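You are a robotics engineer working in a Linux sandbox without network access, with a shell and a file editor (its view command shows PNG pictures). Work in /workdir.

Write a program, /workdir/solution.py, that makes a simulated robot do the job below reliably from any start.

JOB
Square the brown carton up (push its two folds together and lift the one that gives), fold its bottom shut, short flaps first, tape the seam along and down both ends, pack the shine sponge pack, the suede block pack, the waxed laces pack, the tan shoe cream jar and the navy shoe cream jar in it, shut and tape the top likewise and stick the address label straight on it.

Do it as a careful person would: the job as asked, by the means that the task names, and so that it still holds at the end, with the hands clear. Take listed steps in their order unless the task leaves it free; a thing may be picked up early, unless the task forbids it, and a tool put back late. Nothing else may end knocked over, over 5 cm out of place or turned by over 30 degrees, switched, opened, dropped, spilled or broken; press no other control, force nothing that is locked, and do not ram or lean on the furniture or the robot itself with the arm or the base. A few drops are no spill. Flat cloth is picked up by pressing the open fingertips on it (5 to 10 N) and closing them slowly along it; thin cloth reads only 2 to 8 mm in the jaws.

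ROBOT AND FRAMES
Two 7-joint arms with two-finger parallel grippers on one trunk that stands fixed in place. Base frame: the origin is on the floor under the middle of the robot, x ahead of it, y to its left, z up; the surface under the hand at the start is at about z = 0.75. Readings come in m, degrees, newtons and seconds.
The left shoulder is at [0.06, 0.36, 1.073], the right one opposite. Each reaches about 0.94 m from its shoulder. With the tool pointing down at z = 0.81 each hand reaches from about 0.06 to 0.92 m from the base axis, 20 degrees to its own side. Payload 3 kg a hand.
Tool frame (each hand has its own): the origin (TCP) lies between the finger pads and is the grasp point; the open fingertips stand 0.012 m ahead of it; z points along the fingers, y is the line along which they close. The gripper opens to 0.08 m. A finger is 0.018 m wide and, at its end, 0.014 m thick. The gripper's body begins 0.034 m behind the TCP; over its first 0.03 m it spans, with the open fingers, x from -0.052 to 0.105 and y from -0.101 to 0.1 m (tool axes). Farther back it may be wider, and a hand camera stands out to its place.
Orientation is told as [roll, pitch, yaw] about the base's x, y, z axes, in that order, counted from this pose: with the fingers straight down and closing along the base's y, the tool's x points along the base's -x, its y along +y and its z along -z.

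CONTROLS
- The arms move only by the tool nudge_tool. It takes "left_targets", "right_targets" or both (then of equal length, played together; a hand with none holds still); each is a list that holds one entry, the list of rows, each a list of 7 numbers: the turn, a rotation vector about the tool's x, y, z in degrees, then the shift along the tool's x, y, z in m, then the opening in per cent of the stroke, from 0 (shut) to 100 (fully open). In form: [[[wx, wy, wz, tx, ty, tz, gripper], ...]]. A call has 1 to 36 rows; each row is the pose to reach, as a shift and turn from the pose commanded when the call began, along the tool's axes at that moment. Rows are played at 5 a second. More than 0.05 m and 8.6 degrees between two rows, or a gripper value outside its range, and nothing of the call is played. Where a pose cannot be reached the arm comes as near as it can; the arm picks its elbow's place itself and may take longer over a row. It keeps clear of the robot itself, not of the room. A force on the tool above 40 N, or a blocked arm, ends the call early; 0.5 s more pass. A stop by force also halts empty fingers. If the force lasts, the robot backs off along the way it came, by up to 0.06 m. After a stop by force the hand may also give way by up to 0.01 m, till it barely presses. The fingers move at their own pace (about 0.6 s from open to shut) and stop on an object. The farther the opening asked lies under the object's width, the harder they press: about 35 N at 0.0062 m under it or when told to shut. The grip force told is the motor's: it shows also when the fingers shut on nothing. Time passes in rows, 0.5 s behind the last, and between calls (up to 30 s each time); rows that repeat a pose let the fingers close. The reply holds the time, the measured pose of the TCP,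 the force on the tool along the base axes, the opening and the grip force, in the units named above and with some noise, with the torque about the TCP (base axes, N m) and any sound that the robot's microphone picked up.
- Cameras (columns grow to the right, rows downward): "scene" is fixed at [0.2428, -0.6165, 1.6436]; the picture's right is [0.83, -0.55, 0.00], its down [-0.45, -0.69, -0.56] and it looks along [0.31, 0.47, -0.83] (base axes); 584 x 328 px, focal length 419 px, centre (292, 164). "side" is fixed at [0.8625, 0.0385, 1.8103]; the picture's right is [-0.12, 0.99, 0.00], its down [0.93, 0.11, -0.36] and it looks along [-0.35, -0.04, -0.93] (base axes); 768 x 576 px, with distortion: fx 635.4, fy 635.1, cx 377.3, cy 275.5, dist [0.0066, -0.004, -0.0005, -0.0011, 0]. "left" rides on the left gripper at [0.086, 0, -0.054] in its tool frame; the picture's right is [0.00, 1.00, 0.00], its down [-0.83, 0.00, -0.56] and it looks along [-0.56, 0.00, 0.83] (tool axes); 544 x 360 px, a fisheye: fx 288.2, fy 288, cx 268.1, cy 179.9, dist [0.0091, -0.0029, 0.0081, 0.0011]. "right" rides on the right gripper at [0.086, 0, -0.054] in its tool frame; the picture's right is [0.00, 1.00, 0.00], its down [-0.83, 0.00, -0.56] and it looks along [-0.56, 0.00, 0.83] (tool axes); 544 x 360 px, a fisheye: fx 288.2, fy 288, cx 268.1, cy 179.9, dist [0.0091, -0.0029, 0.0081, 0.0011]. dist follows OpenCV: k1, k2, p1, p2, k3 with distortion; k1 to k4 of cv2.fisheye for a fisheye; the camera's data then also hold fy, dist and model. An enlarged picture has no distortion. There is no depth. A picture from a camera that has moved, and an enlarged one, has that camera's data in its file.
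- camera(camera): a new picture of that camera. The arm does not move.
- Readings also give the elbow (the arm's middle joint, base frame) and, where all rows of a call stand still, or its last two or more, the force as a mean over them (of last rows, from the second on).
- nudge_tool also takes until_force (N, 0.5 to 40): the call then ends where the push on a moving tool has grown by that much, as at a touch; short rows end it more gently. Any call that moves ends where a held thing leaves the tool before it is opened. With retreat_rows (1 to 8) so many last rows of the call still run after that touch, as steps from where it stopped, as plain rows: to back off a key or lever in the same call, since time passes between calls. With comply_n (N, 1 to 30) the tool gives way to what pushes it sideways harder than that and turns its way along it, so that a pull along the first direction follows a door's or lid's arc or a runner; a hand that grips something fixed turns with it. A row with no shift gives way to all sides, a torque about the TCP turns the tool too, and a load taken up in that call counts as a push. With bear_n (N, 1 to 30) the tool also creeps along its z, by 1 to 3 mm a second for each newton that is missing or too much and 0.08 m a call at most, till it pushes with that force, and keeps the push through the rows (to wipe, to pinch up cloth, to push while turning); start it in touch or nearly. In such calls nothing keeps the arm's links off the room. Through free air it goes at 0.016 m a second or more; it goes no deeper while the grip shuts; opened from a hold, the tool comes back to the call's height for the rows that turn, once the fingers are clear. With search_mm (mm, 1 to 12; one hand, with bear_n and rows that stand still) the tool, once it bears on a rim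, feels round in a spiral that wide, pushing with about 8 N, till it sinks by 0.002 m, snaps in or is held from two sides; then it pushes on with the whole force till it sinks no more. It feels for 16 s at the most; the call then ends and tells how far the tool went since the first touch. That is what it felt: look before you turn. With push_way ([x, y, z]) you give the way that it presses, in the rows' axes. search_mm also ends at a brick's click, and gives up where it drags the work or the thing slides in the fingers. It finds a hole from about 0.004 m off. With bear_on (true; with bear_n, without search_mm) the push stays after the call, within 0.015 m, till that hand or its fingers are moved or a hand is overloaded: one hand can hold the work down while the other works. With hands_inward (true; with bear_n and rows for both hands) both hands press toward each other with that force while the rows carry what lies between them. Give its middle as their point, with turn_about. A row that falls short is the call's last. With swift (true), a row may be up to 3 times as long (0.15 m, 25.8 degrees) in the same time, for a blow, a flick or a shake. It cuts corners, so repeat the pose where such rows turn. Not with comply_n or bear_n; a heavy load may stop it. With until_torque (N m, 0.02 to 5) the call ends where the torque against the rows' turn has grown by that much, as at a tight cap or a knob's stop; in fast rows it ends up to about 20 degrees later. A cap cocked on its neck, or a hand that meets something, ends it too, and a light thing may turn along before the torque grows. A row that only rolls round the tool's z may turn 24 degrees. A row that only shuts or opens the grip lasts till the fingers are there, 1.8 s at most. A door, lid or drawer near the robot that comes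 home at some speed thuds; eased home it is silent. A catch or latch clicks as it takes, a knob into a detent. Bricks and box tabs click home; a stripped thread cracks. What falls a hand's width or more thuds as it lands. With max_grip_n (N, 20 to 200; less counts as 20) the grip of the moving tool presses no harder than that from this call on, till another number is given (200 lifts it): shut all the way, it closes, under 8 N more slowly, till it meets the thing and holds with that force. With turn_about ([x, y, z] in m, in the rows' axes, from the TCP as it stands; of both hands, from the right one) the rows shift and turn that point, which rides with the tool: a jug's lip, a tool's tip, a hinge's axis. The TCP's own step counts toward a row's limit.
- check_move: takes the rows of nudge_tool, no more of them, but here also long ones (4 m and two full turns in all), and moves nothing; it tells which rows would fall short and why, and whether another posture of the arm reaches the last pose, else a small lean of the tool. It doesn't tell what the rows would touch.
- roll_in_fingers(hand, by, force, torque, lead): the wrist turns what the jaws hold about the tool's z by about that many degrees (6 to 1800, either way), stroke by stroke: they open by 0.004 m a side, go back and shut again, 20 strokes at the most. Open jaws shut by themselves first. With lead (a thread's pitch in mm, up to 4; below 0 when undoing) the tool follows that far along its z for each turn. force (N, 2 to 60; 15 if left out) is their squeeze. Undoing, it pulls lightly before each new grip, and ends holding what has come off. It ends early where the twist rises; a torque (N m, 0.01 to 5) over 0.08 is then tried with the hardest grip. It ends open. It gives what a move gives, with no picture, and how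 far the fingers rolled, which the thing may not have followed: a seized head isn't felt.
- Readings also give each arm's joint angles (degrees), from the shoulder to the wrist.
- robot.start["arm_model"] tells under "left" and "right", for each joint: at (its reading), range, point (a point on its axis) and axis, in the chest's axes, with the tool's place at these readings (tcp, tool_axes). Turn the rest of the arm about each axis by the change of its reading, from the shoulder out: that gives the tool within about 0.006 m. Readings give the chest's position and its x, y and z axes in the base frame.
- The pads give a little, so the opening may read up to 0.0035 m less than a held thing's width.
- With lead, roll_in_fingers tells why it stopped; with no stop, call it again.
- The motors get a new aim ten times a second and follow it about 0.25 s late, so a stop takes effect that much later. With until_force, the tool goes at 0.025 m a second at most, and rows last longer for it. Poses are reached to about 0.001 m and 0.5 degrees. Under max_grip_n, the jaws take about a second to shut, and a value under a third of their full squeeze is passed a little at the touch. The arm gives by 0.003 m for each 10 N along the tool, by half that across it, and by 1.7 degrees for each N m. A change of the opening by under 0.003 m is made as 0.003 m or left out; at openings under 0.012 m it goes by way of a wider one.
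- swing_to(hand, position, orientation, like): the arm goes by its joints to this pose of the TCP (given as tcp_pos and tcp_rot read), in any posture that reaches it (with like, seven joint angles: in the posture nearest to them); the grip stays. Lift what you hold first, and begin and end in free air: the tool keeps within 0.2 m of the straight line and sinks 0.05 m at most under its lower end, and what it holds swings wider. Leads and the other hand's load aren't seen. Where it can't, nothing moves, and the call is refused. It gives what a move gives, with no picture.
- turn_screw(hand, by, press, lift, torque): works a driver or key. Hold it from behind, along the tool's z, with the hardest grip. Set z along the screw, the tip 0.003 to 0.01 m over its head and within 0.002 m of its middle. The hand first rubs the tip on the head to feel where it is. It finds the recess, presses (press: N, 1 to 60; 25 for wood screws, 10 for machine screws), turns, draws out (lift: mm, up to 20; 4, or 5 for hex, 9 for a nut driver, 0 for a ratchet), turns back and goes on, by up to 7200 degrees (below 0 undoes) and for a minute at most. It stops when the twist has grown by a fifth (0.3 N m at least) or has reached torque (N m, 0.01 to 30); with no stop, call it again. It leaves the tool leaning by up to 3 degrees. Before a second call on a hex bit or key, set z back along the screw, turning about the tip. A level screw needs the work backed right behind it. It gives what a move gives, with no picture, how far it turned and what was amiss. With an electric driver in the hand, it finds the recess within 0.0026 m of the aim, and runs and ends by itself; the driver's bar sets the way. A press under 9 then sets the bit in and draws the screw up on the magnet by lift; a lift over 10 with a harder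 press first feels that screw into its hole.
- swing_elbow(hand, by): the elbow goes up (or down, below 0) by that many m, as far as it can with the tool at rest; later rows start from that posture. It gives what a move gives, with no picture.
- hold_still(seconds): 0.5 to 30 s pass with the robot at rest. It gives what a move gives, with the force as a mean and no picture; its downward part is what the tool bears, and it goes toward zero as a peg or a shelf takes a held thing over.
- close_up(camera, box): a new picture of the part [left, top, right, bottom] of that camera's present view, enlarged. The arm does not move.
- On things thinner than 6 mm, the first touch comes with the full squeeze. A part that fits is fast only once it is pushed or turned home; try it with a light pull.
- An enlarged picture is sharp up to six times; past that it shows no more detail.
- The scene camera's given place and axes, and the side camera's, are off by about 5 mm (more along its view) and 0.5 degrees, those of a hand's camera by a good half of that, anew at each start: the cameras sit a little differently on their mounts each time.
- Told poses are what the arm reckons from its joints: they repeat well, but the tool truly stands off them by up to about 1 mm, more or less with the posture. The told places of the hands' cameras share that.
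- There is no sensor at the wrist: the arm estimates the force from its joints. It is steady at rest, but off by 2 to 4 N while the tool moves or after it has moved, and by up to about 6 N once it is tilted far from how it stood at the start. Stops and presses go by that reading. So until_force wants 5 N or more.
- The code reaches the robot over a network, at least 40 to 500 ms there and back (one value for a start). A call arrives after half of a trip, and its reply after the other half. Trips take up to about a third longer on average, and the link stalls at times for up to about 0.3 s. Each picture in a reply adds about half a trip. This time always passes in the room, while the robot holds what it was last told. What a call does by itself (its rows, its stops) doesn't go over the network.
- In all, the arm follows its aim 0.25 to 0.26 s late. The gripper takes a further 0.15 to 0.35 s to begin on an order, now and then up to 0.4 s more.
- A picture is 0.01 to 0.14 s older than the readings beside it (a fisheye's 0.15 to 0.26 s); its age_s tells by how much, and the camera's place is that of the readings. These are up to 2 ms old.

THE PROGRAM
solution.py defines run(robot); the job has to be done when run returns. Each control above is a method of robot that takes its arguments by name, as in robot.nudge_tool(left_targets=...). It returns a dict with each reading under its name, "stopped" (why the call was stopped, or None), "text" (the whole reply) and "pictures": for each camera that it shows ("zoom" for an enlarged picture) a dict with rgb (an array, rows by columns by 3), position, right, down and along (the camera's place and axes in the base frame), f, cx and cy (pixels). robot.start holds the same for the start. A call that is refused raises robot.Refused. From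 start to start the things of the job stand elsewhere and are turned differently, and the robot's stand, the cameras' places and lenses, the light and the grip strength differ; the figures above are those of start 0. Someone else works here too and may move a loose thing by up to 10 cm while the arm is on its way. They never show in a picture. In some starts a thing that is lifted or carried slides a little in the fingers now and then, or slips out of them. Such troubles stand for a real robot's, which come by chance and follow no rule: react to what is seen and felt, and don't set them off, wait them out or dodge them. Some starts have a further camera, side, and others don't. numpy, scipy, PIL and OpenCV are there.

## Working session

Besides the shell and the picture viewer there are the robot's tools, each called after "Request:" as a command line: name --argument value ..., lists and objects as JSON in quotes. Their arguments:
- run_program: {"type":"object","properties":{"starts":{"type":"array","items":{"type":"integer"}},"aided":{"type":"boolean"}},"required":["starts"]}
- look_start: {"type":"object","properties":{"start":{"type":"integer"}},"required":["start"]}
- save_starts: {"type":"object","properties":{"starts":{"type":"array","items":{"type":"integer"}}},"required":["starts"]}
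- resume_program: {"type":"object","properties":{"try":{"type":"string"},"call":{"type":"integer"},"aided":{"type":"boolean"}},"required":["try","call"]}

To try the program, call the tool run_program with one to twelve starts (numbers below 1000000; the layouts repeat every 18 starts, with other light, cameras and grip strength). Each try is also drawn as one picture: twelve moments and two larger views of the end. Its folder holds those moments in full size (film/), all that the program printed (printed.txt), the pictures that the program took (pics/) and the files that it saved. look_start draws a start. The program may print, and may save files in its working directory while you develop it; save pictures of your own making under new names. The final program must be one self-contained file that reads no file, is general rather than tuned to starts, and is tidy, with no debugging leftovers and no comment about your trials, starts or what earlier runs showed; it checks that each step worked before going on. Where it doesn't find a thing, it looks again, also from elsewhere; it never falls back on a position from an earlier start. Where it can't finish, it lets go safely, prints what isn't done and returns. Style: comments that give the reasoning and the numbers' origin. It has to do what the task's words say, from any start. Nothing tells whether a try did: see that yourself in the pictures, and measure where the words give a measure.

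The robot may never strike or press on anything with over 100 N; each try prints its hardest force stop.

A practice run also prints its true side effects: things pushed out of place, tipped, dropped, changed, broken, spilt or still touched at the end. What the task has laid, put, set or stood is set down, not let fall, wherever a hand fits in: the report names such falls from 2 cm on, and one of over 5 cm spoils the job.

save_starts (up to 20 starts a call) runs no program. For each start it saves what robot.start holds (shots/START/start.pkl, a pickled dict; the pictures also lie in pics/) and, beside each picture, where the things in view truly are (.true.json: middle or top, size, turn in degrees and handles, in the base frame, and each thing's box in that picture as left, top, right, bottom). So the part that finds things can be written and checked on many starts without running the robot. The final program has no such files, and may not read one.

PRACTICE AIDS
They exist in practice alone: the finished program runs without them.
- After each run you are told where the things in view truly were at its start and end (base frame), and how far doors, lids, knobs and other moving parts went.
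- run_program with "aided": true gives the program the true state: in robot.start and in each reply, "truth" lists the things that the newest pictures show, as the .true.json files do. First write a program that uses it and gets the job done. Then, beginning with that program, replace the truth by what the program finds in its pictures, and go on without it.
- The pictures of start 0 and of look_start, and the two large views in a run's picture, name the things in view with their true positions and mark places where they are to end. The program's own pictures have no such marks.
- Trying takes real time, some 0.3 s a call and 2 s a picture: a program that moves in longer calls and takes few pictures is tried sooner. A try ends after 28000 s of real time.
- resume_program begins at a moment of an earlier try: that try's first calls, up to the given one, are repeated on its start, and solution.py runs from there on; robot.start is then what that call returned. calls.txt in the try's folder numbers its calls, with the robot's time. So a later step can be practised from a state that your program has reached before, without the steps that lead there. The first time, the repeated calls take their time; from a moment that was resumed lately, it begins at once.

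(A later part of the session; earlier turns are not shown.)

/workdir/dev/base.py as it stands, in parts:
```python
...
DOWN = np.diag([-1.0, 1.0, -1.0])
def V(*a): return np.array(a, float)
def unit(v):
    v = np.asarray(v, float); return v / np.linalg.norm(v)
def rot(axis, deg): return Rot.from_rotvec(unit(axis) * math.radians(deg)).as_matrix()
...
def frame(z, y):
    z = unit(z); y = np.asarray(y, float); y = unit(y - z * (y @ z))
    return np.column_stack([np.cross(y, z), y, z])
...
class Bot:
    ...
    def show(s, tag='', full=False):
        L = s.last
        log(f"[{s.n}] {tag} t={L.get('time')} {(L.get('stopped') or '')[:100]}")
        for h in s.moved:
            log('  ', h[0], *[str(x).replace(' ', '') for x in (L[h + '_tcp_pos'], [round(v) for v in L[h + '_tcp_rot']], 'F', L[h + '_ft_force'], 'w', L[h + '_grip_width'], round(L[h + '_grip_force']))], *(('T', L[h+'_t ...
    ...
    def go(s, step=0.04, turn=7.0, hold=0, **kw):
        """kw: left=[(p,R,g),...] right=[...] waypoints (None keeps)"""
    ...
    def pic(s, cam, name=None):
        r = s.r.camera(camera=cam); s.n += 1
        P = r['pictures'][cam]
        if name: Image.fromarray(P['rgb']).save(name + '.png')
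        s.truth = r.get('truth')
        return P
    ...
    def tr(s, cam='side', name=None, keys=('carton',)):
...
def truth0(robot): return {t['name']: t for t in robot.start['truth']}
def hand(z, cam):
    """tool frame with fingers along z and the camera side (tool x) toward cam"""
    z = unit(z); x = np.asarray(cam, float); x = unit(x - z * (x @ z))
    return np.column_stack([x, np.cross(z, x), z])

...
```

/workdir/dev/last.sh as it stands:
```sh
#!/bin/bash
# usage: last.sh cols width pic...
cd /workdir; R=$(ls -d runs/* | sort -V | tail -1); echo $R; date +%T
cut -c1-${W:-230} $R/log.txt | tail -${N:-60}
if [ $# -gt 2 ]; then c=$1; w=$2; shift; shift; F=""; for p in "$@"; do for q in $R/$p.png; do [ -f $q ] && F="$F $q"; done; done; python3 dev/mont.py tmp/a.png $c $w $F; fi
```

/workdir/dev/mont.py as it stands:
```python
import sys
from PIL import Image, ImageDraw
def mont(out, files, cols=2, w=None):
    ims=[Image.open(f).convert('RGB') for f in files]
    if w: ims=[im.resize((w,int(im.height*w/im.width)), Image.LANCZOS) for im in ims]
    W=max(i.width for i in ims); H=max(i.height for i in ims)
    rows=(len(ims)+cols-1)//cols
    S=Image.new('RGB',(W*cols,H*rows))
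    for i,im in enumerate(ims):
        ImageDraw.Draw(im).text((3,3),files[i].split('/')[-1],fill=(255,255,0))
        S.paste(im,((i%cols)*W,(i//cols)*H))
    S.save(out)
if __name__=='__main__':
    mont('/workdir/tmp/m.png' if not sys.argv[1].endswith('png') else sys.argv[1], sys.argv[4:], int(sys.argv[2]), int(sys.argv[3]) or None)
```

View /workdir/tmp/a.png

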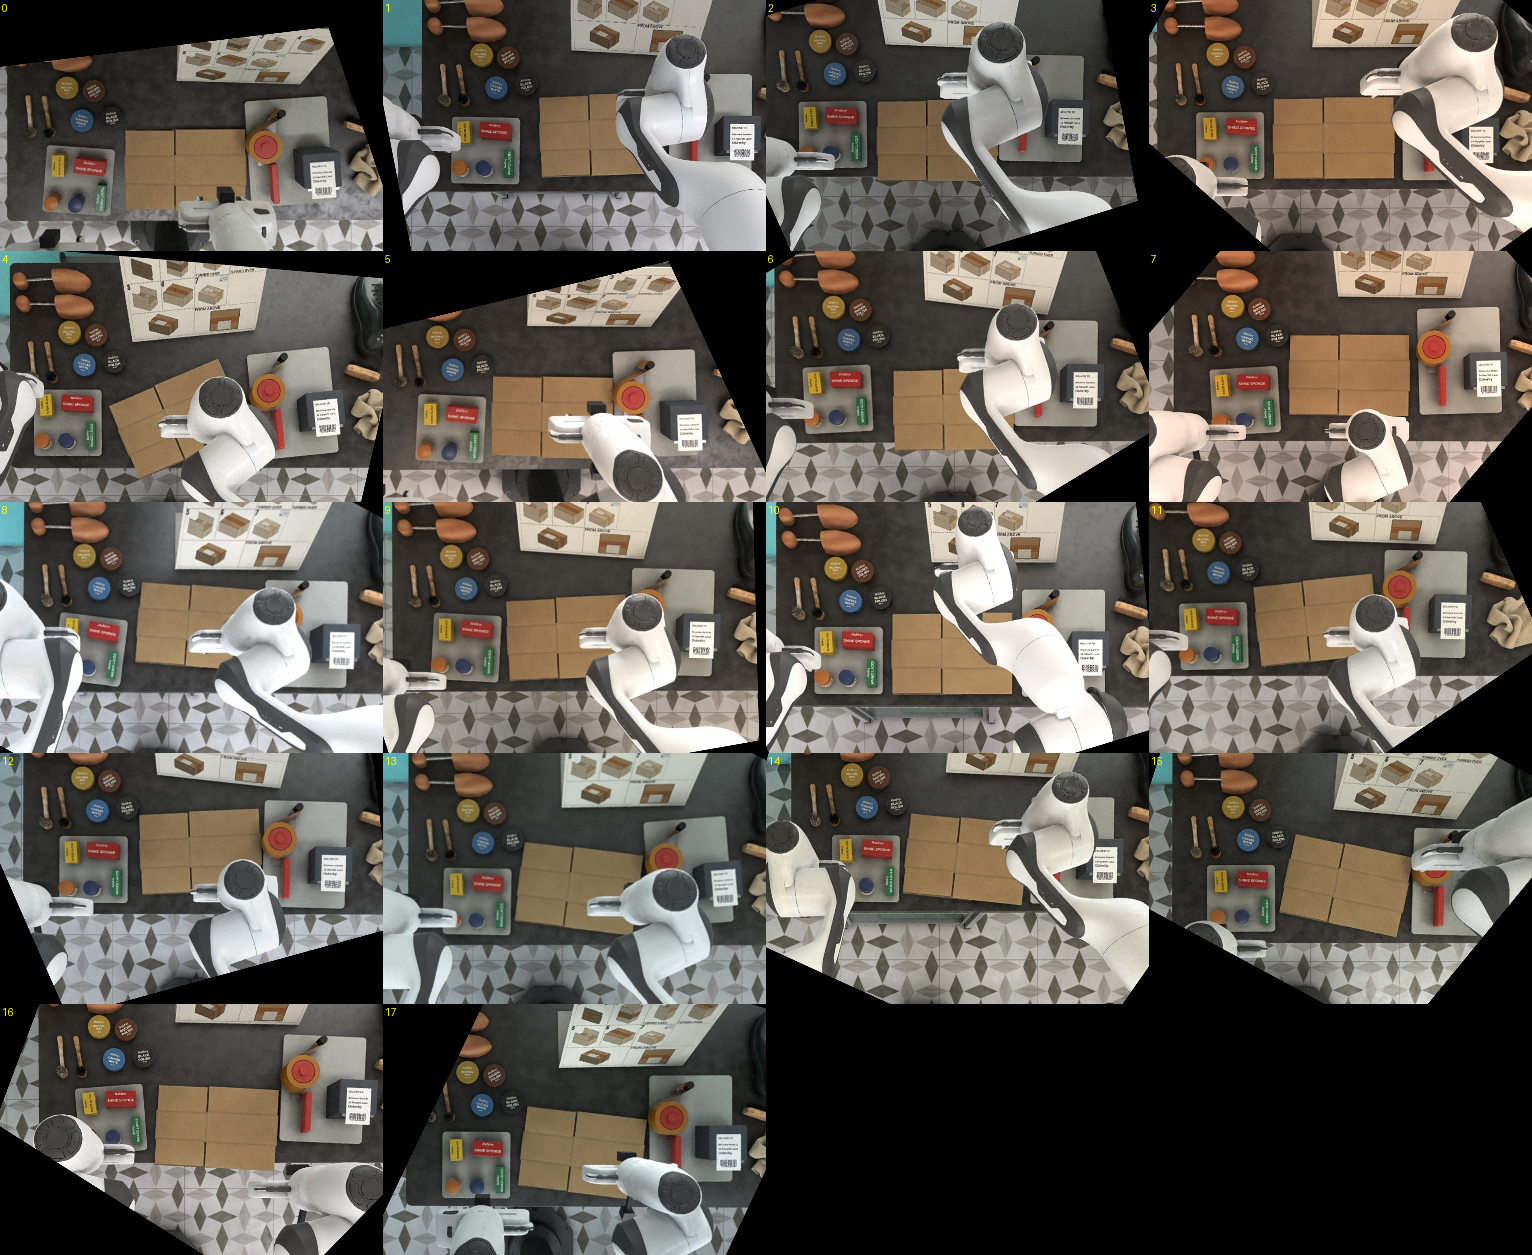

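```bash
cd /workdir; cat dev/e4.py; cat dev/e3.py | head -40; for r in 006 007 008 009; do echo == $r; cat runs/${r}_start0/log.txt 2>/dev/null | cut -c1-170 | head -24;  cat runs/${r}_start0/printed.txt | cut -c1-170 | head -24; done
```

```text
def carton(T):
    c = V(*T['brown carton inside']['top']); a = math.radians(T['brown carton inside']['yaw'] + 180)
    e = V(math.cos(a), math.sin(a), 0); f = np.cross(e, Z); c = c + f * 0.0445; c[2] = 0.75
    return c, e, f
def main(robot, b):
    T = truth0(robot)
    c, e, f = carton(T)
    m = c - e * 0.085 + f * (0.137 + 0.009 + 0.01)
    R0 = frame(-Z, e)
    b.go(right=(m + Z * 0.06, R0, 100), left=(V(0.45,0.3,1.0),))
    b.go(right=(m + Z * 0.0135,), step=0.01); b.show()
    m1 = V(0.425 + 0.146, -0.02, b.p['right'][2])
    b.go(right=(m1, DOWN), step=0.01); b.show()
    b.go(right=[(b.p['right'] + f * 0.01,), (b.p['right'] + Z * 0.2,)])
    T = b.tr('side', 's0')
    c, e, f = carton(T)
    RL = hand(-Z, e); RR = hand(-Z, e)
    pl = c + e * (0.12 + 0.009 + 0.008) + Z * 0.014
    pr = c - e * (0.29 + 0.009 + 0.006) + Z * 0.023
    b.go(left=(pl + Z * 0.12, RL, 60), right=(pr + Z * 0.12, RR, 60))
    b.go(left=(pl,), right=(pr,), step=0.02); b.show()
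    b.go(left=(pl - e * 0.006,), right=(pr + e * 0.008,), step=0.005); b.show()
    b.go(right=(b.p['right'] - Z * 0.007,), step=0.005); b.show()
    b.go(right=(b.p['right'] + e * 0.003,), step=0.005); b.show()
    b.tr('side', 's1')
    piv = c - e * 0.12 + Z * 0.002
    def fold(th): return piv + 0.17 * (-e * math.cos(math.radians(th)) + Z * math.sin(math.radians(th)))
    off = b.p['right'] - fold(2)
    for lo, hi in ((2, 20), (20, 45)):
        b.go(right=[(fold(t) + off,) for t in np.linspace(lo, hi, 8)[1:]]); b.show()
        b.tr('scene', f's{hi}')
    b.go(left=[(b.p['left'] + e * 0.02,), (b.p['left'] + e * 0.02 + Z * 0.2,)]); b.show()
    b.tr('scene', 's3')
    b.go(right=[(b.p['right'] - e * 0.08,), (b.p['right'] - e * 0.08 + Z * 0.1,)], step=0.02); b.show()
    b.tr('scene', 's4')
import pickle
def run(robot):
    b = Bot(robot)
    # right hand posed in front of the left camera
    b.go(right=(V(0.55,-0.15,1.05), DOWN))
    b.look('left', (0.55,-0.15,1.13), (0,-1,0), 0.42, right=(1,0,0)); b.show()
    P=b.pic('left','h0'); P=b.zoom('left',[170,80,370,280],'h1'); pickle.dump(P,open('h1.pkl','wb'))
    b.go(right=(V(0.55,-0.15,1.05), rot((0,0,1),-90)@DOWN)); b.show()
    P=b.zoom('left',[170,80,370,280],'h2'); pickle.dump(P,open('h2.pkl','wb'))
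    b.go(right=(None, None, 0), hold=5); b.show()
    P=b.zoom('left',[220,170,320,270],'h3'); pickle.dump(P,open('h3.pkl','wb'))
    b.go(right=(V(0.55,-0.15,1.05), frame((0,1,0),(1,0,0)),100)); b.show()
    P=b.zoom('left',[150,110,390,350],'h4'); pickle.dump(P,open('h4.pkl','wb'))
    t=time.time()
    print(b.go(right=(None, None, 100))['truth'])
== 006
[1]  t=2.2 
     l [0.4495, 0.2999, 0.9997] [0.0, -0.1, -0.1] F [0.9, -0.5, 3.1] T [0.25, 0.06, 0.05] w 0.08 0.0 q [3.8, -21.2, 5.0, 152.4, 2.4, 48.7, 6.8]
     r [0.5309, -0.0366, 0.8102] [0.0, 0.1, 0.0] F [1.5, -0.8, 2.1] T [0.06, 0.12, -0.23] w 0.08 0.0 q [29.0, 28.7, 5.2, 122.0, -5.0, 29.6, 38.0]
[2]  t=4.8 stopped in row 5 (right hand): the force on the tool changed by as much as was asked; the commanded 
     r [0.5316, -0.0364, 0.7751] [-0.1, 0.0, 0.0] F [1.5, -1.1, 2.9] T [-0.05, 0.11, -0.03] w 0.08 0.0 q [29.5, 33.4, 4.5, 120.8, -5.7, 26.1, 38.5]
[3]  t=7.4 
     r [0.4495, -0.0224, 0.775] [-0.1, 0.0, -0.1] F [3.3, 0.6, -0.1] T [-0.13, 0.33, -0.17] w 0.08 0.0 q [35.5, 27.7, 4.6, 132.5, -6.3, 20.2, 45.5]
[5] truth: C@[0.5, 0.055, 0.752] yaw-96.0 tilt0; C inside@[0.455, 0.059, 0.838] yaw-96.0 tiltNone; C back wall=178; C back bot=0; C front bot=0; C left wall=2; C left bot
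[6]  t=13.6 
     l [0.5127, 0.1903, 0.8842] [0.2, 0.1, -96.1] F [1.2, 0.3, 1.1] T [-0.01, 0.19, 0.16] w 0.048 0.0 q [14.4, 7.8, 6.0, 140.8, -1.8, 31.4, -74.2]
     r [0.4672, -0.2516, 0.8855] [-0.1, 0.4, -96.1] F [0.5, -0.1, 1.7] T [-0.06, 0.13, -0.07] w 0.048 0.0 q [17.6, -0.9, -2.7, 152.3, 0.7, 28.5, 110.3]
[7] STOP t=15.8 stopped in row 6 (right hand): the force on the tool passed its limit at 40 N (the readings are from
     l [0.5137, 0.1908, 0.7675] [-0.2, 0.1, -95.9] F [0.1, 0.6, 1.5] T [0.06, 0.19, 0.08] w 0.048 0.1 q [15.7, 25.9, 3.8, 138.2, -6.0, 16.2, -71.0]
     r [0.4688, -0.2509, 0.7709] [0.0, 0.2, -95.9] F [2.2, -1.8, 2.0] T [0.07, 0.3, -0.05] w 0.0478 0.2 q [20.9, 20.2, -4.1, 149.6, 9.1, 10.2, 103.9]
ABORT stopped in row 6 (right hand): the force on the tool passed its limit at 40 N (the readings are from after the stop); the commanded pose is now the measured one
[8] truth: C@[0.5, 0.055, 0.752] yaw-96.0 tilt0; C inside@[0.455, 0.059, 0.838] yaw-96.0 tiltNone; C left wall=2; C left bot=0; C left top=0; C back wall=178; C back top=
[9] truth: C@[0.5, 0.055, 0.752] yaw-96.0 tilt0; C inside@[0.455, 0.059, 0.838] yaw-96.0 tiltNone; C left wall=2; C left bot=0; C left top=0; C back wall=178; C back top=
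ABORT stopped in row 6 (right hand): the force on the tool passed its limit at 40 N (the readings are from after the stop); the commanded pose is now the measured one
== 007
[2]  t=4.3 
     r [0.6873, -0.0371, 0.7636] [0.0, 0.1, 0.0] F [1.7, -0.6, 2.0] T [0.02, 0.22, -0.06] w 0.08 0.1 q [24.8, 52.3, 2.9, 85.9, -3.3, 42.0, 29.1]
[3]  t=7.5 
     r [0.5707, -0.0199, 0.7639] [0.0, 0.0, 0.0] F [2.9, 0.3, -0.3] T [-0.14, 0.27, -0.18] w 0.08 0.1 q [30.5, 39.5, 3.1, 111.0, -4.0, 29.6, 36.3]
[5] truth: C@[0.425, 0.061, 0.752] yaw-90.0 tilt0; C inside@[0.38, 0.061, 0.838] yaw-90.0 tiltNone; C back top=0; C front top=-0; C left top=0; C back wall=178; C left wa
[7]  t=16.2 
     l [0.4243, 0.1981, 0.7636] [0.0, 0.1, -89.9] F [0.4, 0.4, 0.8] T [0.07, 0.18, 0.15] w 0.048 0.1 q [22.0, 19.7, 1.1, 153.6, -3.7, 6.7, -63.1]
     r [0.4246, -0.2434, 0.7729] [0.1, 0.0, -90.1] F [1.6, 0.7, 0.7] T [-0.17, 0.19, -0.19] w 0.048 0.1 q [22.8, 16.7, -3.1, 156.8, 8.2, 6.5, 101.7]
[8]  t=17.5 
     l [0.4247, 0.192, 0.7639] [0.0, 0.1, -89.8] F [0.3, 0.2, 2.3] T [0.03, 0.16, 0.12] w 0.048 0.1 q [22.8, 19.9, 1.2, 153.1, -3.7, 7.1, -62.3]
     r [0.4247, -0.2356, 0.773] [0.1, 0.0, -90.1] F [1.9, -0.4, 1.7] T [-0.11, 0.19, -0.09] w 0.048 0.0 q [24.2, 16.9, -3.4, 156.4, 8.2, 6.7, 102.9]
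[9]  t=18.7 
     r [0.4245, -0.2358, 0.7659] [0.1, 0.0, -90.1] F [2.0, -1.0, 2.0] T [-0.03, 0.16, 0.02] w 0.048 0.0 q [23.6, 18.4, -2.7, 156.1, 8.6, 5.5, 102.5]
[10]  t=19.7 
     r [0.4244, -0.2344, 0.7658] [0.1, -0.1, -90.1] F [2.4, -4.6, 1.9] T [-0.05, 0.17, 0.02] w 0.048 0.0 q [24.0, 18.4, -2.9, 155.9, 8.6, 5.7, 102.8]
[11] truth: C@[0.425, 0.064, 0.752] yaw-90.0 tilt0; C inside@[0.381, 0.064, 0.838] yaw-90.0 tiltNone; C left wall=2; C back wall=178; C left bot=0; C left top=0; C front 
[12]  t=22.8 
     r [0.4241, -0.2272, 0.8174] [-0.1, -0.3, -90.2] F [-0.7, -14.1, 2.2] T [-0.27, -0.12, -0.13] w 0.048 0.2 q [29.1, 7.7, -8.2, 157.8, 3.3, 14.8, 108.0]
[13] truth: C@[0.425, 0.068, 0.767] yaw-90.0 tilt7; C inside@[0.38, 0.079, 0.853] yaw-90.0 tiltNone; C left wall=2; C left bot=0; C back wall=178; C left top=0; C front b
[14] STOP t=25.3 stopped in row 6 (right hand): the force on the tool passed its limit at 45 N (the readings are from
     r [0.4245, -0.2121, 0.8594] [-0.4, -0.8, -90.1] F [0.0, -0.7, 0.6] T [0.09, 0.05, 0.07] w 0.048 0.0 q [30.3, 0.0, -8.2, 157.1, -1.4, 23.5, 113.4]
ABORT stopped in row 6 (right hand): the force on the tool passed its limit at 45 N (the readings are from after the stop); the commanded pose is now the measured one
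[15] truth: C@[0.425, 0.073, 0.752] yaw-90.0 tilt0; C inside@[0.38, 0.073, 0.838] yaw-90.0 tiltNone; C left wall=2; C left bot=0; C left top=0; C back wall=178; C front b
[16] truth: C@[0.425, 0.073, 0.752] yaw-90.0 tilt0; C inside@[0.38, 0.073, 0.838] yaw-90.0 tiltNone; C left wall=2; C left bot=0; C left top=0; C back wall=178; C front b
ABORT stopped in row 6 (right hand): the force on the tool passed its limit at 45 N (the readings are from after the stop); the commanded pose is now the measured one
== 008
[1] sq 0.003 t=21.2 
   r [0.424,-0.2327,0.766] [0,0,-90] F [3.0,-10.9,1.9] w 0.048 0
[2] sq 0.006 t=22.6 
   r [0.424,-0.2312,0.7659] [0,0,-90] F [1.9,-15.1,2.3] w 0.048 0
[3] sq 0.009 t=24.1 
   r [0.4248,-0.2296,0.766] [0,0,-90] F [1.8,-18.9,3.2] w 0.048 0
[4] truth: left wall=2.0; back wall=178.0
[5] up 0.003 t=26.1 
   r [0.4244,-0.2294,0.7675] [0,0,-90] F [2.9,-17.6,0.5] w 0.048 0
[6] truth: C@[0.425, 0.069, 0.752] yaw-90.0 tilt0; left wall=2.6; back wall=177.4; left bot=0.0; left top=0.0; front bot=0.0; back bot=0.0; back top=0.4
[7] up 0.006 t=28.1 
   r [0.4241,-0.2292,0.7712] [0,0,-90] F [1.8,-18.4,1.0] w 0.048 0
[8] truth: C@[0.425, 0.069, 0.752] yaw-90.0 tilt0; left wall=3.7; left bot=0.0; back wall=176.3; left top=0.0; front bot=0.0; back bot=0.0; back top=0.4
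[9] up 0.01 t=30.3 
   r [0.4243,-0.2289,0.7752] [0,0,-90] F [2.4,-16.7,1.6] w 0.048 0
[10] truth: C@[0.425, 0.069, 0.752] yaw-90.0 tilt0; left wall=5.2; left bot=0.0; back wall=174.8; left top=0.0; front bot=0.0; back bot=0.0; back top=0.4
== 009
[1] 15 t=32.5 
   r [0.4247,-0.2239,0.8044] [0,0,-90] F [2.3,-17.6,2.4] w 0.048 0
[2] truth: C@[0.425, 0.069, 0.752] yaw-90.0 tilt0; left wall=15.1; left bot=0.0; left top=0.0; back wall=164.9; right top=-0.1; front bot=0.0; back bot=0.0
[3] 30 t=35.3 
   r [0.4246,-0.2108,0.8466] [0,0,-90] F [2.3,-10.2,4.9] w 0.048 0
[4] truth: C@[0.425, 0.066, 0.752] yaw-90.0 tilt0; left wall=30.5; left bot=0.0; left top=0.0; back wall=149.5; right top=-0.1; front bot=0.0; back bot=0.0
[5] 45 t=38.1 
   r [0.4243,-0.1839,0.8838] [0,0,-90] F [0.0,-9.7,4.8] w 0.048 0
[6] truth: C@[0.425, 0.064, 0.752] yaw-90.0 tilt0; left wall=46.4; left bot=0.0; left top=0.0; back wall=133.6; right bot=-0.0; right top=-0.1; front bot=0.0
[7] truth: C@[0.425, 0.064, 0.752] yaw-90.0 tilt0; left wall=46.4; left bot=0.0; left top=0.0; back wall=133.6; right bot=-0.0; right top=-0.1; front bot=0.0
[8]  t=42.5 
   r [0.425,-0.2422,0.8818] [0,0,-90] F [1.1,0.2,0.8] w 0.048 0
[9] truth: C@[0.425, 0.061, 0.752] yaw-90.0 tilt0; left wall=7.4; left bot=0.0; left top=0.0; front bot=0.0; front top=0.0; back wall=172.6; right bot=-0.1
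[10]  t=45.7 
   l [0.4241,0.1968,0.9633] [0,0,-90] F [0.4,-0.4,-0.1] w 0.048 0
   r [0.4244,-0.2432,0.981] [0,0,-90] F [2.4,1.5,1.4] w 0.048 0
[11] truth: C@[0.425, 0.061, 0.752] yaw-90.0 tilt0; left wall=7.4; left bot=0.0; left top=0.0; right wall=7.4; back wall=172.6; right bot=-0.1; right top=-0.1
[12] truth: C@[0.425, 0.061, 0.752] yaw-90.0 tilt0; left wall=7.4; left bot=0.0; left top=0.0; right wall=7.4; back wall=172.6; right bot=-0.1; right top=-0.1
```

```bash
cd /workdir; cat > dev/job.py <<'E'
X = V(1,0,0); Y = V(0,1,0)
TABLE = 0.75
def sind(a): return math.sin(math.radians(a))
def cosd(a): return math.cos(math.radians(a))
def ramp(v, a, b): return min(1.0, max(0.0, (v - a) / (b - a)))
def seen(b, cams=('side',), name=None, keys=('carton',)):
    T = {}
    for c in cams: T.update(b.tr(c, name and name + ('' if c == cams[0] else '_' + c), keys=keys))
    return T
def flat_pose(T):
    c = V(*T['brown carton inside']['top']); a = math.radians(T['brown carton inside']['yaw'] + 180)
    e = V(math.cos(a), math.sin(a), 0); f = np.cross(e, Z); c = c + f * 0.0445; c[2] = TABLE
    return c, e, f

def pull_flat(b, c, e, f, x_to, y_left):
    m = c - e * 0.085 + f * (0.137 + 0.009 + 0.008)
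    R0 = frame(-Z, e)
    b.go(right=[(m + Z * 0.2, R0, 100), (m + Z * 0.05,)])
    b.go(right=(m + Z * 0.0135,), step=0.012)
    m1 = V(x_to + 0.146, y_left - 0.205, TABLE + 0.0135)
    b.go(right=(m1, DOWN), step=0.012); b.show('pulled')
    b.go(right=[(m1 + X * 0.01,), (m1 + X * 0.01 + Z * 0.15,)])

def open_tube(b, x, y_left, x_end, shift=0.07, top=106):
    UP = hand(-Z, Y)
    def poses(th):
        k = ramp(th, 46, 70)
        xx = x + (x_end - x) * ramp(th, 60, 95)
        tipL = V(xx, y_left - shift * ramp(th, 35, 66), TABLE + 0.002 + 0.009 * k)
        RL = rot(X, -20 * k) @ UP
        n = Y * sind(th) + Z * cosd(th)
        corner = V(xx, tipL[1], TABLE + 0.004)
        if th > 40:
            gap = max((corner + n * 0.004 - q) @ n for q in (tipL, tipL + RL @ V(-0.043, 0, -0.052)))
            corner = corner - Y * gap / sind(th)
        else: corner = corner - Y * 0.004 * th / 40
        fold = corner - Y * (0.24 + 0.17 * cosd(th) + 0.004 * sind(th)) + Z * (0.17 * sind(th) - 0.004 * cosd(th))
        squeeze = 0.0127 - 0.0127 * ramp(th, 10, 55)
        tipR = fold + Y * (squeeze - 0.014 * max(0, math.tan(math.radians(th - 90)) if th > 90 else 0)) - Z * (0.002 + 0.012 * k)
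        return (tipL - RL @ V(-0.009, 0, 0.012), RL), (tipR - UP @ V(0.009, 0, 0.012), UP)
    pl = V(x, y_left + 0.009 + 0.008, TABLE + 0.014); pr = V(x, y_left - 0.41 - 0.009 - 0.006, TABLE + 0.023)
    b.go(left=(pl + Z * 0.14, UP, 60), right=(pr + Z * 0.14, UP, 60))
    b.go(left=(pl,), right=(pr,), step=0.02); b.show('down')
    b.go(left=[(pl - Y * 0.003,)] * 2, right=[(pr + Y * 0.008,), (pr + Y * 0.008 - Z * 0.007,)], step=0.004); b.show('near')
    y_left += 0.005
    L, R = poses(2)
    b.go(left=L, right=R, step=0.002, hold=1); b.show('squeeze')
    for ths in (np.r_[2.7:6:0.7, 6:30:1.6], np.arange(30, 70, 1.5), np.arange(70, top + 0.1, 1.5)):
        S = [poses(t) for t in ths]
        b.go(left=[s[0] for s in S], right=[s[1] for s in S]); b.show(f'{ths[-1]:.0f}')
        seen(b, keys=('left wall',))
    b.r.hold_still(seconds=6)
    p = b.p['right']
    b.go(right=[(p - Y * 0.18,)], step=0.006); b.show('back')
    b.go(left=[(b.p['left'] + Y * 0.005 + Z * 0.02,), (b.p['left'] + Y * 0.02 + Z * 0.25,)], right=[(b.p['right'] - Y * 0.01,), (b.p['right'] + Z * 0.15,)])
E
cat > dev/e13.py <<'E'
def main(robot, b):
    T = truth0(robot)
    c, e, f = flat_pose(T)
    pull_flat(b, c, e, f, 0.425, 0.178)
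    c, e, f = flat_pose(seen(b))
    open_tube(b, c[0], c[1] + 0.12, 0.6)
    seen(b, ('side', 'scene'), 's1')
E
cat dev/base.py dev/job.py dev/e13.py > solution.py
```

```text
(no output)
```

Request:
run_program --starts '[0]' --aided true

```text
start 0: the program ran to its end; ended at 56 s after 20 calls; force stops 0; side effects: none; picture: runs/018_start0/film.png
truly, at the start (base frame, m): brown carton middle [0.531, 0.048, 0.752], turned -90.0 degrees; shine sponge pack middle [0.551, 0.28, 0.777], turned -97.0 degrees; brown carton inside top [0.487, 0.048, 0.838], turned -90.0 degrees; suede block pack middle [0.553, 0.385, 0.772], turned -1.0 degrees; waxed laces pack middle [0.443, 0.245, 0.77], turned -4.0 degrees; tan shoe cream jar middle [0.434, 0.404, 0.779], turned -94.0 degrees; navy shoe cream jar middle [0.428, 0.324, 0.779], turned -94.0 degrees; address label middle [0.522, -0.466, 0.834], turned -86.0 degrees; order board middle [0.496, 0.324, 0.754], turned -94.0 degrees; brown carton back wall middle [0.532, -0.122, 0.762], turned to 178.0 degrees (shut 90.0, open 0.0); brown carton back top flap middle [0.626, -0.121, 0.762], turned to 0.0 degrees (shut 90.0, open 0.0); brown carton back bottom flap middle [0.438, -0.122, 0.762], turned to 0.0 degrees (shut 90.0, open 0.0); red tape gun middle [0.585, -0.304, 0.788], turned 4.0 degrees; brown carton front top flap middle [0.625, 0.049, 0.752], turned to 0.0 degrees (shut 90.0, open 0.0); brown carton left bottom flap middle [0.441, 0.083, 0.759], turned to 0.0 degrees (shut 90.0, open 0.0); brown carton left wall middle [0.531, 0.083, 0.759], turned to 2.0 degrees (shut 90.0, open 0.0)
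truly, at the end (base frame, m): brown carton middle [0.596, -0.026, 0.752], turned -90.0 degrees; shine sponge pack middle [0.608, 0.288, 0.777], turned -53.0 degrees; brown carton inside top [0.551, -0.026, 0.838], turned -90.0 degrees; suede block pack middle [0.553, 0.385, 0.772], turned -1.0 degrees; waxed laces pack middle [0.443, 0.245, 0.77], turned -4.0 degrees; tan shoe cream jar middle [0.434, 0.404, 0.779], turned -94.0 degrees; navy shoe cream jar middle [0.428, 0.324, 0.779], turned -94.0 degrees; address label middle [0.522, -0.466, 0.834], turned -86.0 degrees; brown carton left wall middle [0.596, 0.036, 0.816], turned to 45.5 degrees (shut 90.0, open 0.0); brown carton left top flap middle [0.686, 0.036, 0.816], turned to 0.0 degrees (shut 90.0, open 0.0); brown carton left bottom flap middle [0.506, 0.036, 0.816], turned to 0.0 degrees (shut 90.0, open 0.0); brown carton back wall middle [0.596, -0.145, 0.877], turned to 134.5 degrees (shut 90.0, open 0.0); brown carton back top flap middle [0.69, -0.145, 0.877], turned to 0.4 degrees (shut 90.0, open 0.0); brown carton back bottom flap middle [0.502, -0.145, 0.877], turned to 0.0 degrees (shut 90.0, open 0.0); brown carton right wall middle [0.596, -0.207, 0.813], turned to 45.5 degrees (shut 90.0, open 0.0); red tape gun middle [0.585, -0.304, 0.788], turned 4.0 degrees
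truly, parts that move: brown carton back wall turns from 90 (shut) to 0 (open) degrees: 178 at the start, 76.2 to 178 on the way, 134.5 at the end; brown carton back top flap turns from 90 (shut) to 0 (open) degrees: 0 at the start, 0 to 0.5 on the way, 0.4 at the end; brown carton back bottom flap turns from 90 (shut) to 0 (open) degrees: 0 at the start, 0 to 0 on the way, 0 at the end; brown carton front top flap turns from 90 (shut) to 0 (open) degrees: 0 at the start, 0 to 0.2 on the way, 0.2 at the end; brown carton left bottom flap turns from 90 (shut) to 0 (open) degrees: 0 at the start, 0 to 0 on the way, 0 at the end; brown carton left wall turns from 90 (shut) to 0 (open) degrees: 2 at the start, 2 to 103.8 on the way, 45.5 at the end; brown carton left top flap turns from 90 (shut) to 0 (open) degrees: 0 at the start, 0 to 0 on the way, 0 at the end; brown carton front bottom flap turns from 90 (shut) to 0 (open) degrees: 0 at the start, 0 to 0 on the way, 0 at the end
```

```bash
cd /workdir; W=200 dev/last.sh 2 600 s1 s1_scene abort_side abort_scene
```

```text
runs/018_start0
07:43:04
[3] pulled t=7.2 
   r [0.5709,-0.0273,0.7639] [0,0,0] F [3.3,1.3,0.8] w 0.08 0
[5] truth: C@[0.426, 0.056, 0.752] yaw-90.0 tilt0; back top=0.5; front top=-0.0; left top=0.0; back wall=178.0; left wall=2.0; back bot=0.0
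[7] down t=15.3 
   l [0.4257,0.1931,0.7639] [0,0,-90] F [0.1,0.5,2.0] w 0.048 0
   r [0.4257,-0.2487,0.7733] [0,0,-90] F [1.6,-1.6,1.0] w 0.048 0
[8] near t=17.0 
   l [0.4256,0.19,0.7643] [0,0,-90] F [-0.1,1.3,2.2] w 0.048 0
   r [0.4257,-0.2407,0.7659] [0,0,-90] F [0.6,-0.6,2.9] w 0.048 0
[9] squeeze t=19.7 
   l [0.4256,0.1955,0.7642] [0,0,-90] F [0.5,17.9,4.7] w 0.048 0
   r [0.4251,-0.2316,0.766] [0,0,-90] F [0.4,-19.7,3.4] w 0.048 0
[10] 28 t=24.5 
   l [0.4255,0.1929,0.7639] [0,0,-90] F [-0.3,9.3,3.3] w 0.048 0
   r [0.4252,-0.2164,0.841] [0,0,-90] F [1.2,-8.9,1.1] w 0.048 1
[11] truth: left wall=28.4
[12] 69 t=31.2 
   l [0.4709,0.1233,0.7692] [0,-19,-90] F [-1.7,2.7,0.1] w 0.048 0
   r [0.4708,-0.2041,0.9098] [0,0,-90] F [1.4,-1.7,2.3] w 0.048 0
[13] truth: left wall=70.7
[14] 106 t=37.7 
   l [0.5999,0.1245,0.7691] [0,-20,-90] F [0.6,2.5,0.0] w 0.048 0
   r [0.5997,-0.1463,0.9167] [0,0,-90] F [1.8,-4.8,2.5] w 0.048 0
[15] truth: left wall=103.8
[16] back t=51.9 
   r [0.6,-0.326,0.9164] [0,0,-90] F [1.8,-0.4,0.2] w 0.048 0
[18] truth: C@[0.596, -0.026, 0.752] yaw-90.0 tilt0; left wall=45.5; left top=0.0; left bot=0.0; back wall=134.5; back top=0.4; back bot=0.0
[19] truth: C@[0.596, -0.026, 0.752] yaw-90.0 tilt0; left wall=45.5; left top=0.0; left bot=0.0; back wall=134.5; back top=0.4; back bot=0.0; right wall=45.5
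```

View /workdir/tmp/a.png

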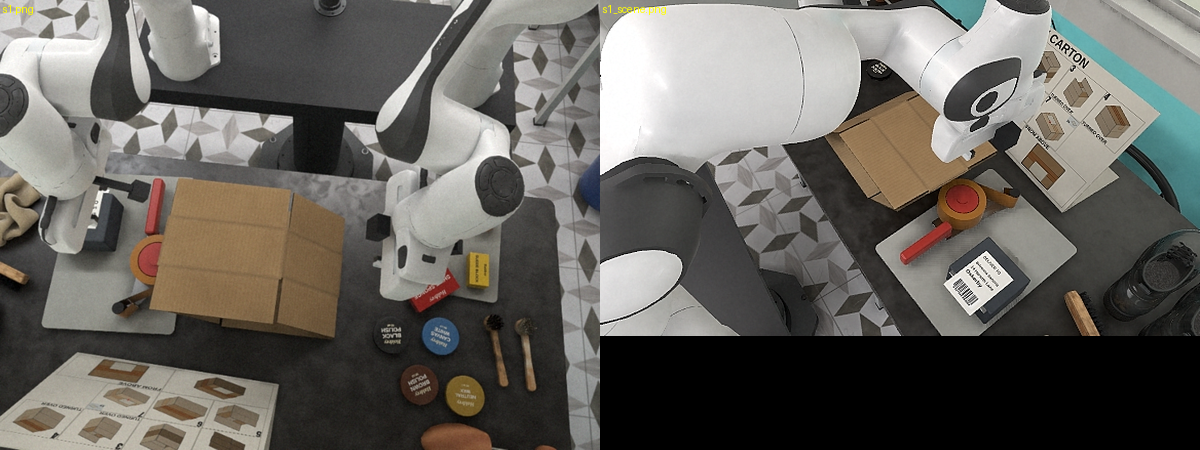

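```bash
cd /workdir; cat >> dev/job.py <<'E'

def stand_up(b, edge, to):
    """edge: middle of the upper long flap's free edge"""
    R = hand(X, -Y)
    P = edge + X * 0.026
    b.go(right=[(V(P[0], P[1] - 0.05, 1.08), hand(-Z, -Y), 70), (P + V(-0.06, 0, 0.14), R), (P - X * 0.06,)]); b.show('front', True)
    b.pic('right', 'front')
    b.go(right=(P,), step=0.02); b.show('in')
    b.go(right=(P, R, 0), hold=3); b.show('shut')
    b.go(right=(P + Z * 0.1,), step=0.015, hold=2); b.show('lift', True)
    seen(b, ('side', 'scene'), 'lift')
    b.go(right=[(V(to[0], to[1], TABLE + 0.31), rot(Y, 100) @ R)], turn=4, hold=3); b.show('turned', True)
    seen(b, ('side', 'scene'), 'turned')
    b.go(right=[(V(to[0], to[1], TABLE + 0.246), rot(Y, 90) @ R)], step=0.008, hold=3); b.show('down', True)
    seen(b, ('side', 'scene'), 'down')
    b.go(right=[(None, None, 40)] * 4 + [(b.p['right'] + Z * 0.12,)], step=0.02); b.show('off', True)
    seen(b, ('side', 'scene'), 'off')
E
cat > dev/e14.py <<'E'
def main(robot, b):
    b.go(left=(V(0.45, 0.35, 1.1), DOWN))
    stand_up(b, V(0.4605, -0.11, 0.877), V(0.64, -0.06, 0))
E
cat dev/base.py dev/job.py dev/e14.py > solution.py;  tail -3 runs/018_start0/calls.txt
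```

```text
18 54.2 s nudge_tool
19 54.5 s camera
20 55.4 s camera
```

Request:
resume_program --try "runs/018_start0" --call 18 --aided true

```text
start 0: the program ran to its end; ended at 94 s after 18 calls; force stops 0; side effects: none; picture: runs/019_start0/film.png
truly, at the start (base frame, m): brown carton middle [0.531, 0.048, 0.752], turned -90.0 degrees; shine sponge pack middle [0.551, 0.28, 0.777], turned -97.0 degrees; brown carton inside top [0.487, 0.048, 0.838], turned -90.0 degrees; suede block pack middle [0.553, 0.385, 0.772], turned -1.0 degrees; waxed laces pack middle [0.443, 0.245, 0.77], turned -4.0 degrees; tan shoe cream jar middle [0.434, 0.404, 0.779], turned -94.0 degrees; navy shoe cream jar middle [0.428, 0.324, 0.779], turned -94.0 degrees; address label middle [0.522, -0.466, 0.834], turned -86.0 degrees; order board middle [0.496, 0.324, 0.754], turned -94.0 degrees; brown carton back wall middle [0.532, -0.122, 0.762], turned to 178.0 degrees (shut 90.0, open 0.0); brown carton back top flap middle [0.626, -0.121, 0.762], turned to 0.0 degrees (shut 90.0, open 0.0); brown carton back bottom flap middle [0.438, -0.122, 0.762], turned to 0.0 degrees (shut 90.0, open 0.0); red tape gun middle [0.585, -0.304, 0.788], turned 4.0 degrees; brown carton front top flap middle [0.625, 0.049, 0.752], turned to 0.0 degrees (shut 90.0, open 0.0); brown carton left bottom flap middle [0.441, 0.083, 0.759], turned to 0.0 degrees (shut 90.0, open 0.0); brown carton left wall middle [0.531, 0.083, 0.759], turned to 2.0 degrees (shut 90.0, open 0.0)
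truly, at the end (base frame, m): brown carton middle [0.493, -0.004, 0.886], turned -90.0 degrees; shine sponge pack middle [0.608, 0.288, 0.777], turned -53.0 degrees; brown carton inside top [0.58, -0.004, 0.931], turned -90.0 degrees; suede block pack middle [0.553, 0.385, 0.772], turned -1.0 degrees; waxed laces pack middle [0.443, 0.245, 0.77], turned -4.0 degrees; tan shoe cream jar middle [0.434, 0.404, 0.779], turned -94.0 degrees; navy shoe cream jar middle [0.428, 0.324, 0.779], turned -94.0 degrees; address label middle [0.522, -0.466, 0.834], turned -86.0 degrees; brown carton back bottom flap middle [0.64, -0.096, 0.98], turned to 0.2 degrees (shut 90.0, open 0.0); brown carton right bottom flap middle [0.565, -0.171, 0.976], turned to -0.0 degrees (shut 90.0, open 0.0); brown carton left bottom flap middle [0.568, 0.072, 0.976], turned to 0.0 degrees (shut 90.0, open 0.0); brown carton front bottom flap middle [0.493, -0.004, 0.98], turned to 0.1 degrees (shut 90.0, open 0.0); brown carton back wall middle [0.64, -0.096, 0.886], turned to 122.6 degrees (shut 90.0, open 0.0); brown carton right wall middle [0.565, -0.171, 0.886], turned to 57.4 degrees (shut 90.0, open 0.0); brown carton left wall middle [0.568, 0.072, 0.886], turned to 57.4 degrees (shut 90.0, open 0.0); brown carton back top flap middle [0.639, -0.096, 0.793], turned to 0.8 degrees (shut 90.0, open 0.0)
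truly, parts that move: brown carton back wall turns from 90 (shut) to 0 (open) degrees: 178 at the start, 76.2 to 178 on the way, 122.6 at the end; brown carton back top flap turns from 90 (shut) to 0 (open) degrees: 0 at the start, 0 to 0.8 on the way, 0.8 at the end; brown carton back bottom flap turns from 90 (shut) to 0 (open) degrees: 0 at the start, -3.2 to 1.5 on the way, 0.2 at the end; brown carton front top flap turns from 90 (shut) to 0 (open) degrees: 0 at the start, 0 to 0.2 on the way, 0.1 at the end; brown carton left bottom flap turns from 90 (shut) to 0 (open) degrees: 0 at the start, 0 to 0 on the way, 0 at the end; brown carton left wall turns from 90 (shut) to 0 (open) degrees: 2 at the start, 2 to 103.8 on the way, 57.4 at the end; brown carton left top flap turns from 90 (shut) to 0 (open) degrees: 0 at the start, 0 to 0 on the way, 0 at the end; brown carton front bottom flap turns from 90 (shut) to 0 (open) degrees: 0 at the start, 0 to 0.1 on the way, 0.1 at the end
```

```bash
cd /workdir; W=260 dev/last.sh 3 520 front lift_scene turned_scene down_scene off off_scene abort_side abort_scene
```

```text
runs/019_start0
07:46:45
[3] front t=68.1 
   r [0.4263,-0.1107,0.8759] [-90,0,90] F [1.1,-1.6,1.3] w 0.056 0 T [-0.06, 0.37, 0.5] q [14, 26, 38, 158, -132, 101, 79]
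[5] in t=70.3 
   r [0.4867,-0.1104,0.8757] [-90,0,90] F [0.8,-0.3,2.1] w 0.056 0
[6] shut t=72.7 
   r [0.4865,-0.1104,0.8759] [-90,0,90] F [1.0,-0.7,2.3] w 0.0032 35
[7] lift t=75.4 
   r [0.4865,-0.1099,0.9757] [-90,0,90] F [2.1,-0.6,-1.1] w 0.0032 35 T [0.1, 0.42, 0.22] q [7, 3, 38, 156, -133, 76, 73]
[8] truth: C@[0.591, -0.072, 0.817] yaw-90.0 tilt2; back bot=1.5; back wall=115.6; right bot=-0.0; left bot=0.0; front bot=0.1; right wall=64.4; left wall=64.4; back top=0.4
[9] truth: C@[0.591, -0.072, 0.817] yaw-90.0 tilt2; back bot=1.5; back wall=115.5; right bot=-0.0; left bot=0.0; front bot=0.1; right wall=64.5; left wall=64.5; back top=0.4
[10] turned t=83.3 
   r [0.64,-0.06,1.059] [10,0,90] F [1.1,-0.9,0.5] w 0.0032 35 T [-0.1, -0.02, -0.1] q [1, 28, 32, 84, -9, 80, -57]
[11] truth: C@[0.479, -0.004, 0.966] yaw-90.0 tilt96; back bot=-3.2; back wall=122.7; right bot=-0.0; left bot=0.0; front bot=0.1; right wall=57.3; left wall=57.3; back top=0.4
[12] truth: C@[0.479, -0.004, 0.966] yaw-90.0 tilt96; back bot=-3.2; back wall=122.7; right bot=-0.0; left bot=0.0; front bot=0.1; right wall=57.3; left wall=57.3; back top=0.4
[13] down t=87.7 
   r [0.6402,-0.0596,0.9961] [0,0,90] F [1.7,-3.8,3.2] w 0.0032 36 T [0.38, -0.01, 0.04] q [-1, 26, 32, 99, -15, 60, -53]
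[14] truth: C@[0.494, -0.003, 0.887] yaw-90.0 tilt90; back bot=0.2; back wall=122.6; right bot=-0.0; left bot=0.0; front bot=0.1; right wall=57.4; left wall=57.4; back top=0.8
[15] truth: C@[0.493, -0.003, 0.887] yaw-90.0 tilt90; back bot=0.3; back wall=122.6; right bot=-0.0; left bot=0.0; front bot=0.1; right wall=57.4; left wall=57.4; back top=0.8
[16] off t=92.4 
   r [0.6399,-0.06,1.1153] [0,0,90] F [1.9,0.0,0.7] w 0.0322 0 T [0.02, 0.22, -0.14] q [-1, 20, 34, 89, -11, 74, -56]
[17] truth: C@[0.493, -0.004, 0.886] yaw-90.0 tilt90; back bot=0.2; right bot=-0.0; left bot=0.0; front bot=0.1; back wall=122.6; right wall=57.4; left wall=57.4; back top=0.8
[18] truth: C@[0.493, -0.004, 0.886] yaw-90.0 tilt90; back bot=0.2; right bot=-0.0; left bot=0.0; front bot=0.1; back wall=122.6; right wall=57.4; left wall=57.4; back top=0.8
```

View /workdir/tmp/a.png

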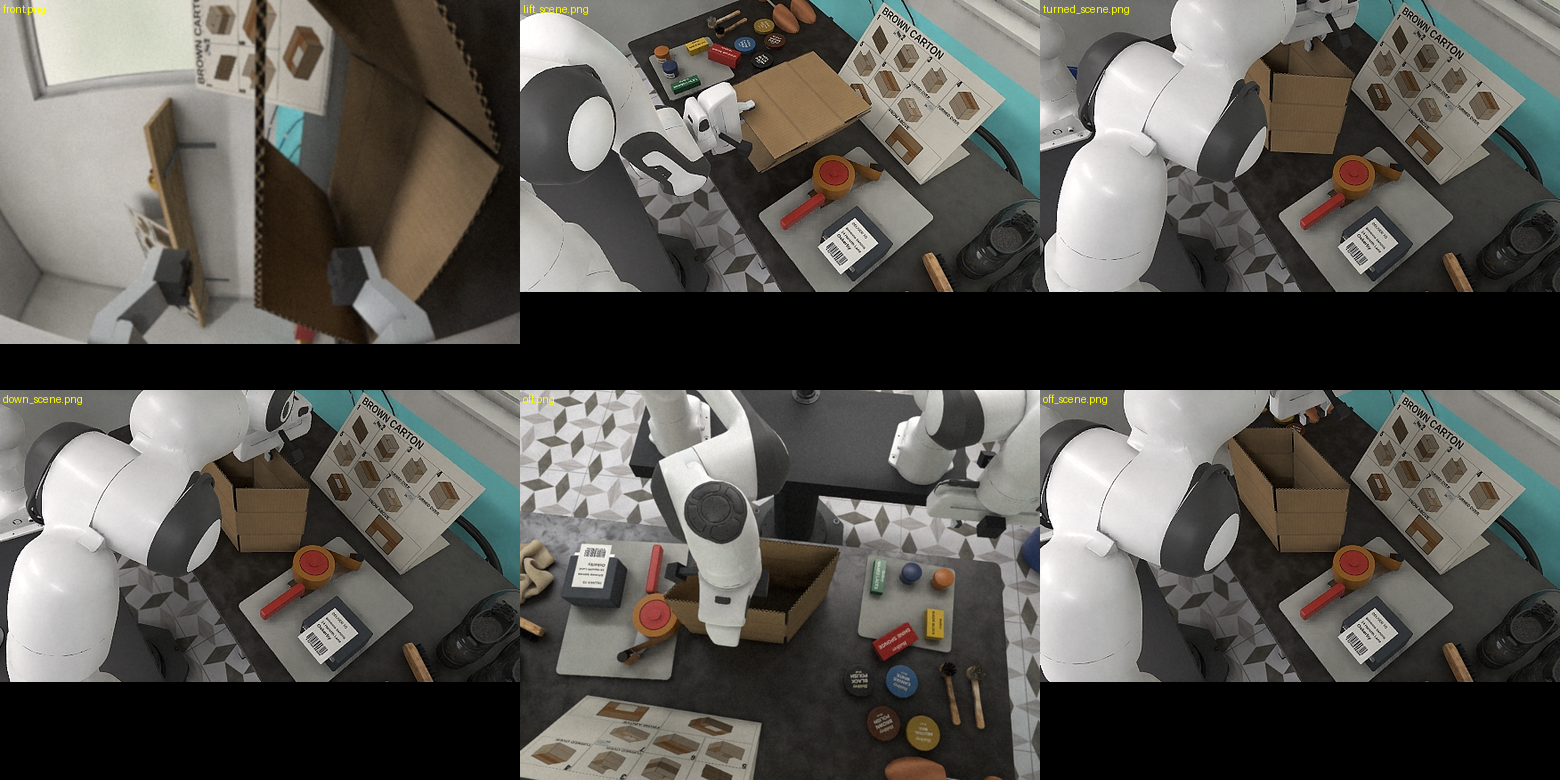

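```bash
cd /workdir; cat >> dev/job.py <<'E'

def tube_pose(T):
    """middle, yaw of long walls, theta from whichever flaps are listed"""
    est = []
    th = [t['now'] if 'back' not in n else 180 - t['now'] for n, t in T.items() if n.endswith('wall')][0]
    for n, t in T.items():
        if not n.endswith('flap'): continue
        side = n.split()[2]; a = unit(V(*t['axis']) * V(1, 1, 0)); p = V(*t['pivot'])
        est.append((side, a, p))
    return th, est

def square_up(b, c, th0, th1, c1, yaw0=0):
    def pose(c, th, s, z, yaw=0):
        Q = rot(Z, yaw)
        d = Q @ V(sind(th), -cosd(th), 0); n = Q @ V(cosd(th), sind(th), 0)
        return (V(c[0], c[1], z) + s * (Q @ Y * 0.12 + n * 0.002), hand(-Z, -d))
    z = TABLE + 0.245
    b.go(left=pose(c, th0, 1, z + 0.1, yaw0) + (50,), right=pose(c, th0, -1, z + 0.1, yaw0) + (50,)); b.show('over', True)
    b.go(left=pose(c, th0, 1, z, yaw0), right=pose(c, th0, -1, z, yaw0), step=0.02)
    b.go(left=(None, None, 0), right=(None, None, 0), hold=3); b.show('pinch', True)
    ths = np.linspace(th0, th1, int(abs(th1 - th0) / 4) + 2)[1:]
    cs = [c + (c1 - c) * ramp(i, 0, 8) for i in range(len(ths))]
    b.go(left=[pose(k, t, 1, z + 0.002, yaw0 * (1 - ramp(i, 0, 8))) for i, (k, t) in enumerate(zip(cs, ths))], right=[pose(k, t, -1, z + 0.002, yaw0 * (1 - ramp(i, 0, 8))) for i, (k, t) in enumerate(zip(cs, ths))], hold=3); b.show('bent', True)
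    seen(b, ('side',), 'bent')
    ths = np.linspace(th1, 90, int(abs(th1 - 90) / 5) + 2)[1:]
    b.go(left=[pose(c1, t, 1, z) for t in ths], right=[pose(c1, t, -1, z) for t in ths]); b.show('back', True)
    b.go(left=[(None, None, 50)] * 3 + [pose(c1, 90, 1, z + 0.1)], right=[(None, None, 50)] * 3 + [pose(c1, 90, -1, z + 0.1)], step=0.02)
    return seen(b, ('side',), 'sq')

def fold_short(b, c, rim, over):
    """inner finger of each open hand pushes its flap in and down"""
    def pose(s, inset, dz): return (V(c[0] + 0.01, c[1] + s * (0.122 - inset + 0.054), rim + dz + 0.012), DOWN)
    way = [(-0.02, 0.16), (-0.02, 0.036), (-0.004, 0.036), (0.012, 0.035), (0.026, 0.028), (0.036, 0.016), (0.038, 0.0), (0.038, -0.024 * math.tan(math.radians(over)))]
    b.go(left=pose(1, *way[0]) + (100,), right=pose(-1, *way[0]) + (100,))
    b.go(left=pose(1, *way[1]), right=pose(-1, *way[1]))
    for part in (way[2:5], way[5:7], way[7:]):
        b.go(left=[pose(1, *w) for w in part], right=[pose(-1, *w) for w in part], step=0.004, hold=2); b.show('fold')
        seen(b, ('side',), 'fold')
    b.go(left=pose(1, 0.038, 0.04), right=pose(-1, 0.038, 0.04), step=0.008)
    b.go(left=pose(1, -0.05, 0.16), right=pose(-1, -0.05, 0.16))
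    seen(b, ('side', 'scene'), 'folded')
E
cat > dev/e15.py <<'E'
def main(robot, b):
    square_up(b, V(0.5665, -0.05, 0), 57.4, 150, V(0.57, -0.02, 0))
    robot.hold_still(seconds=5)
    seen(b, ('side', 'scene'), 'sq2')
E
cat dev/base.py dev/job.py dev/e15.py > solution.py;  tail -3 runs/019_start0/calls.txt
```

```text
34 92.4 s nudge_tool
35 92.8 s camera
36 93.4 s camera
```

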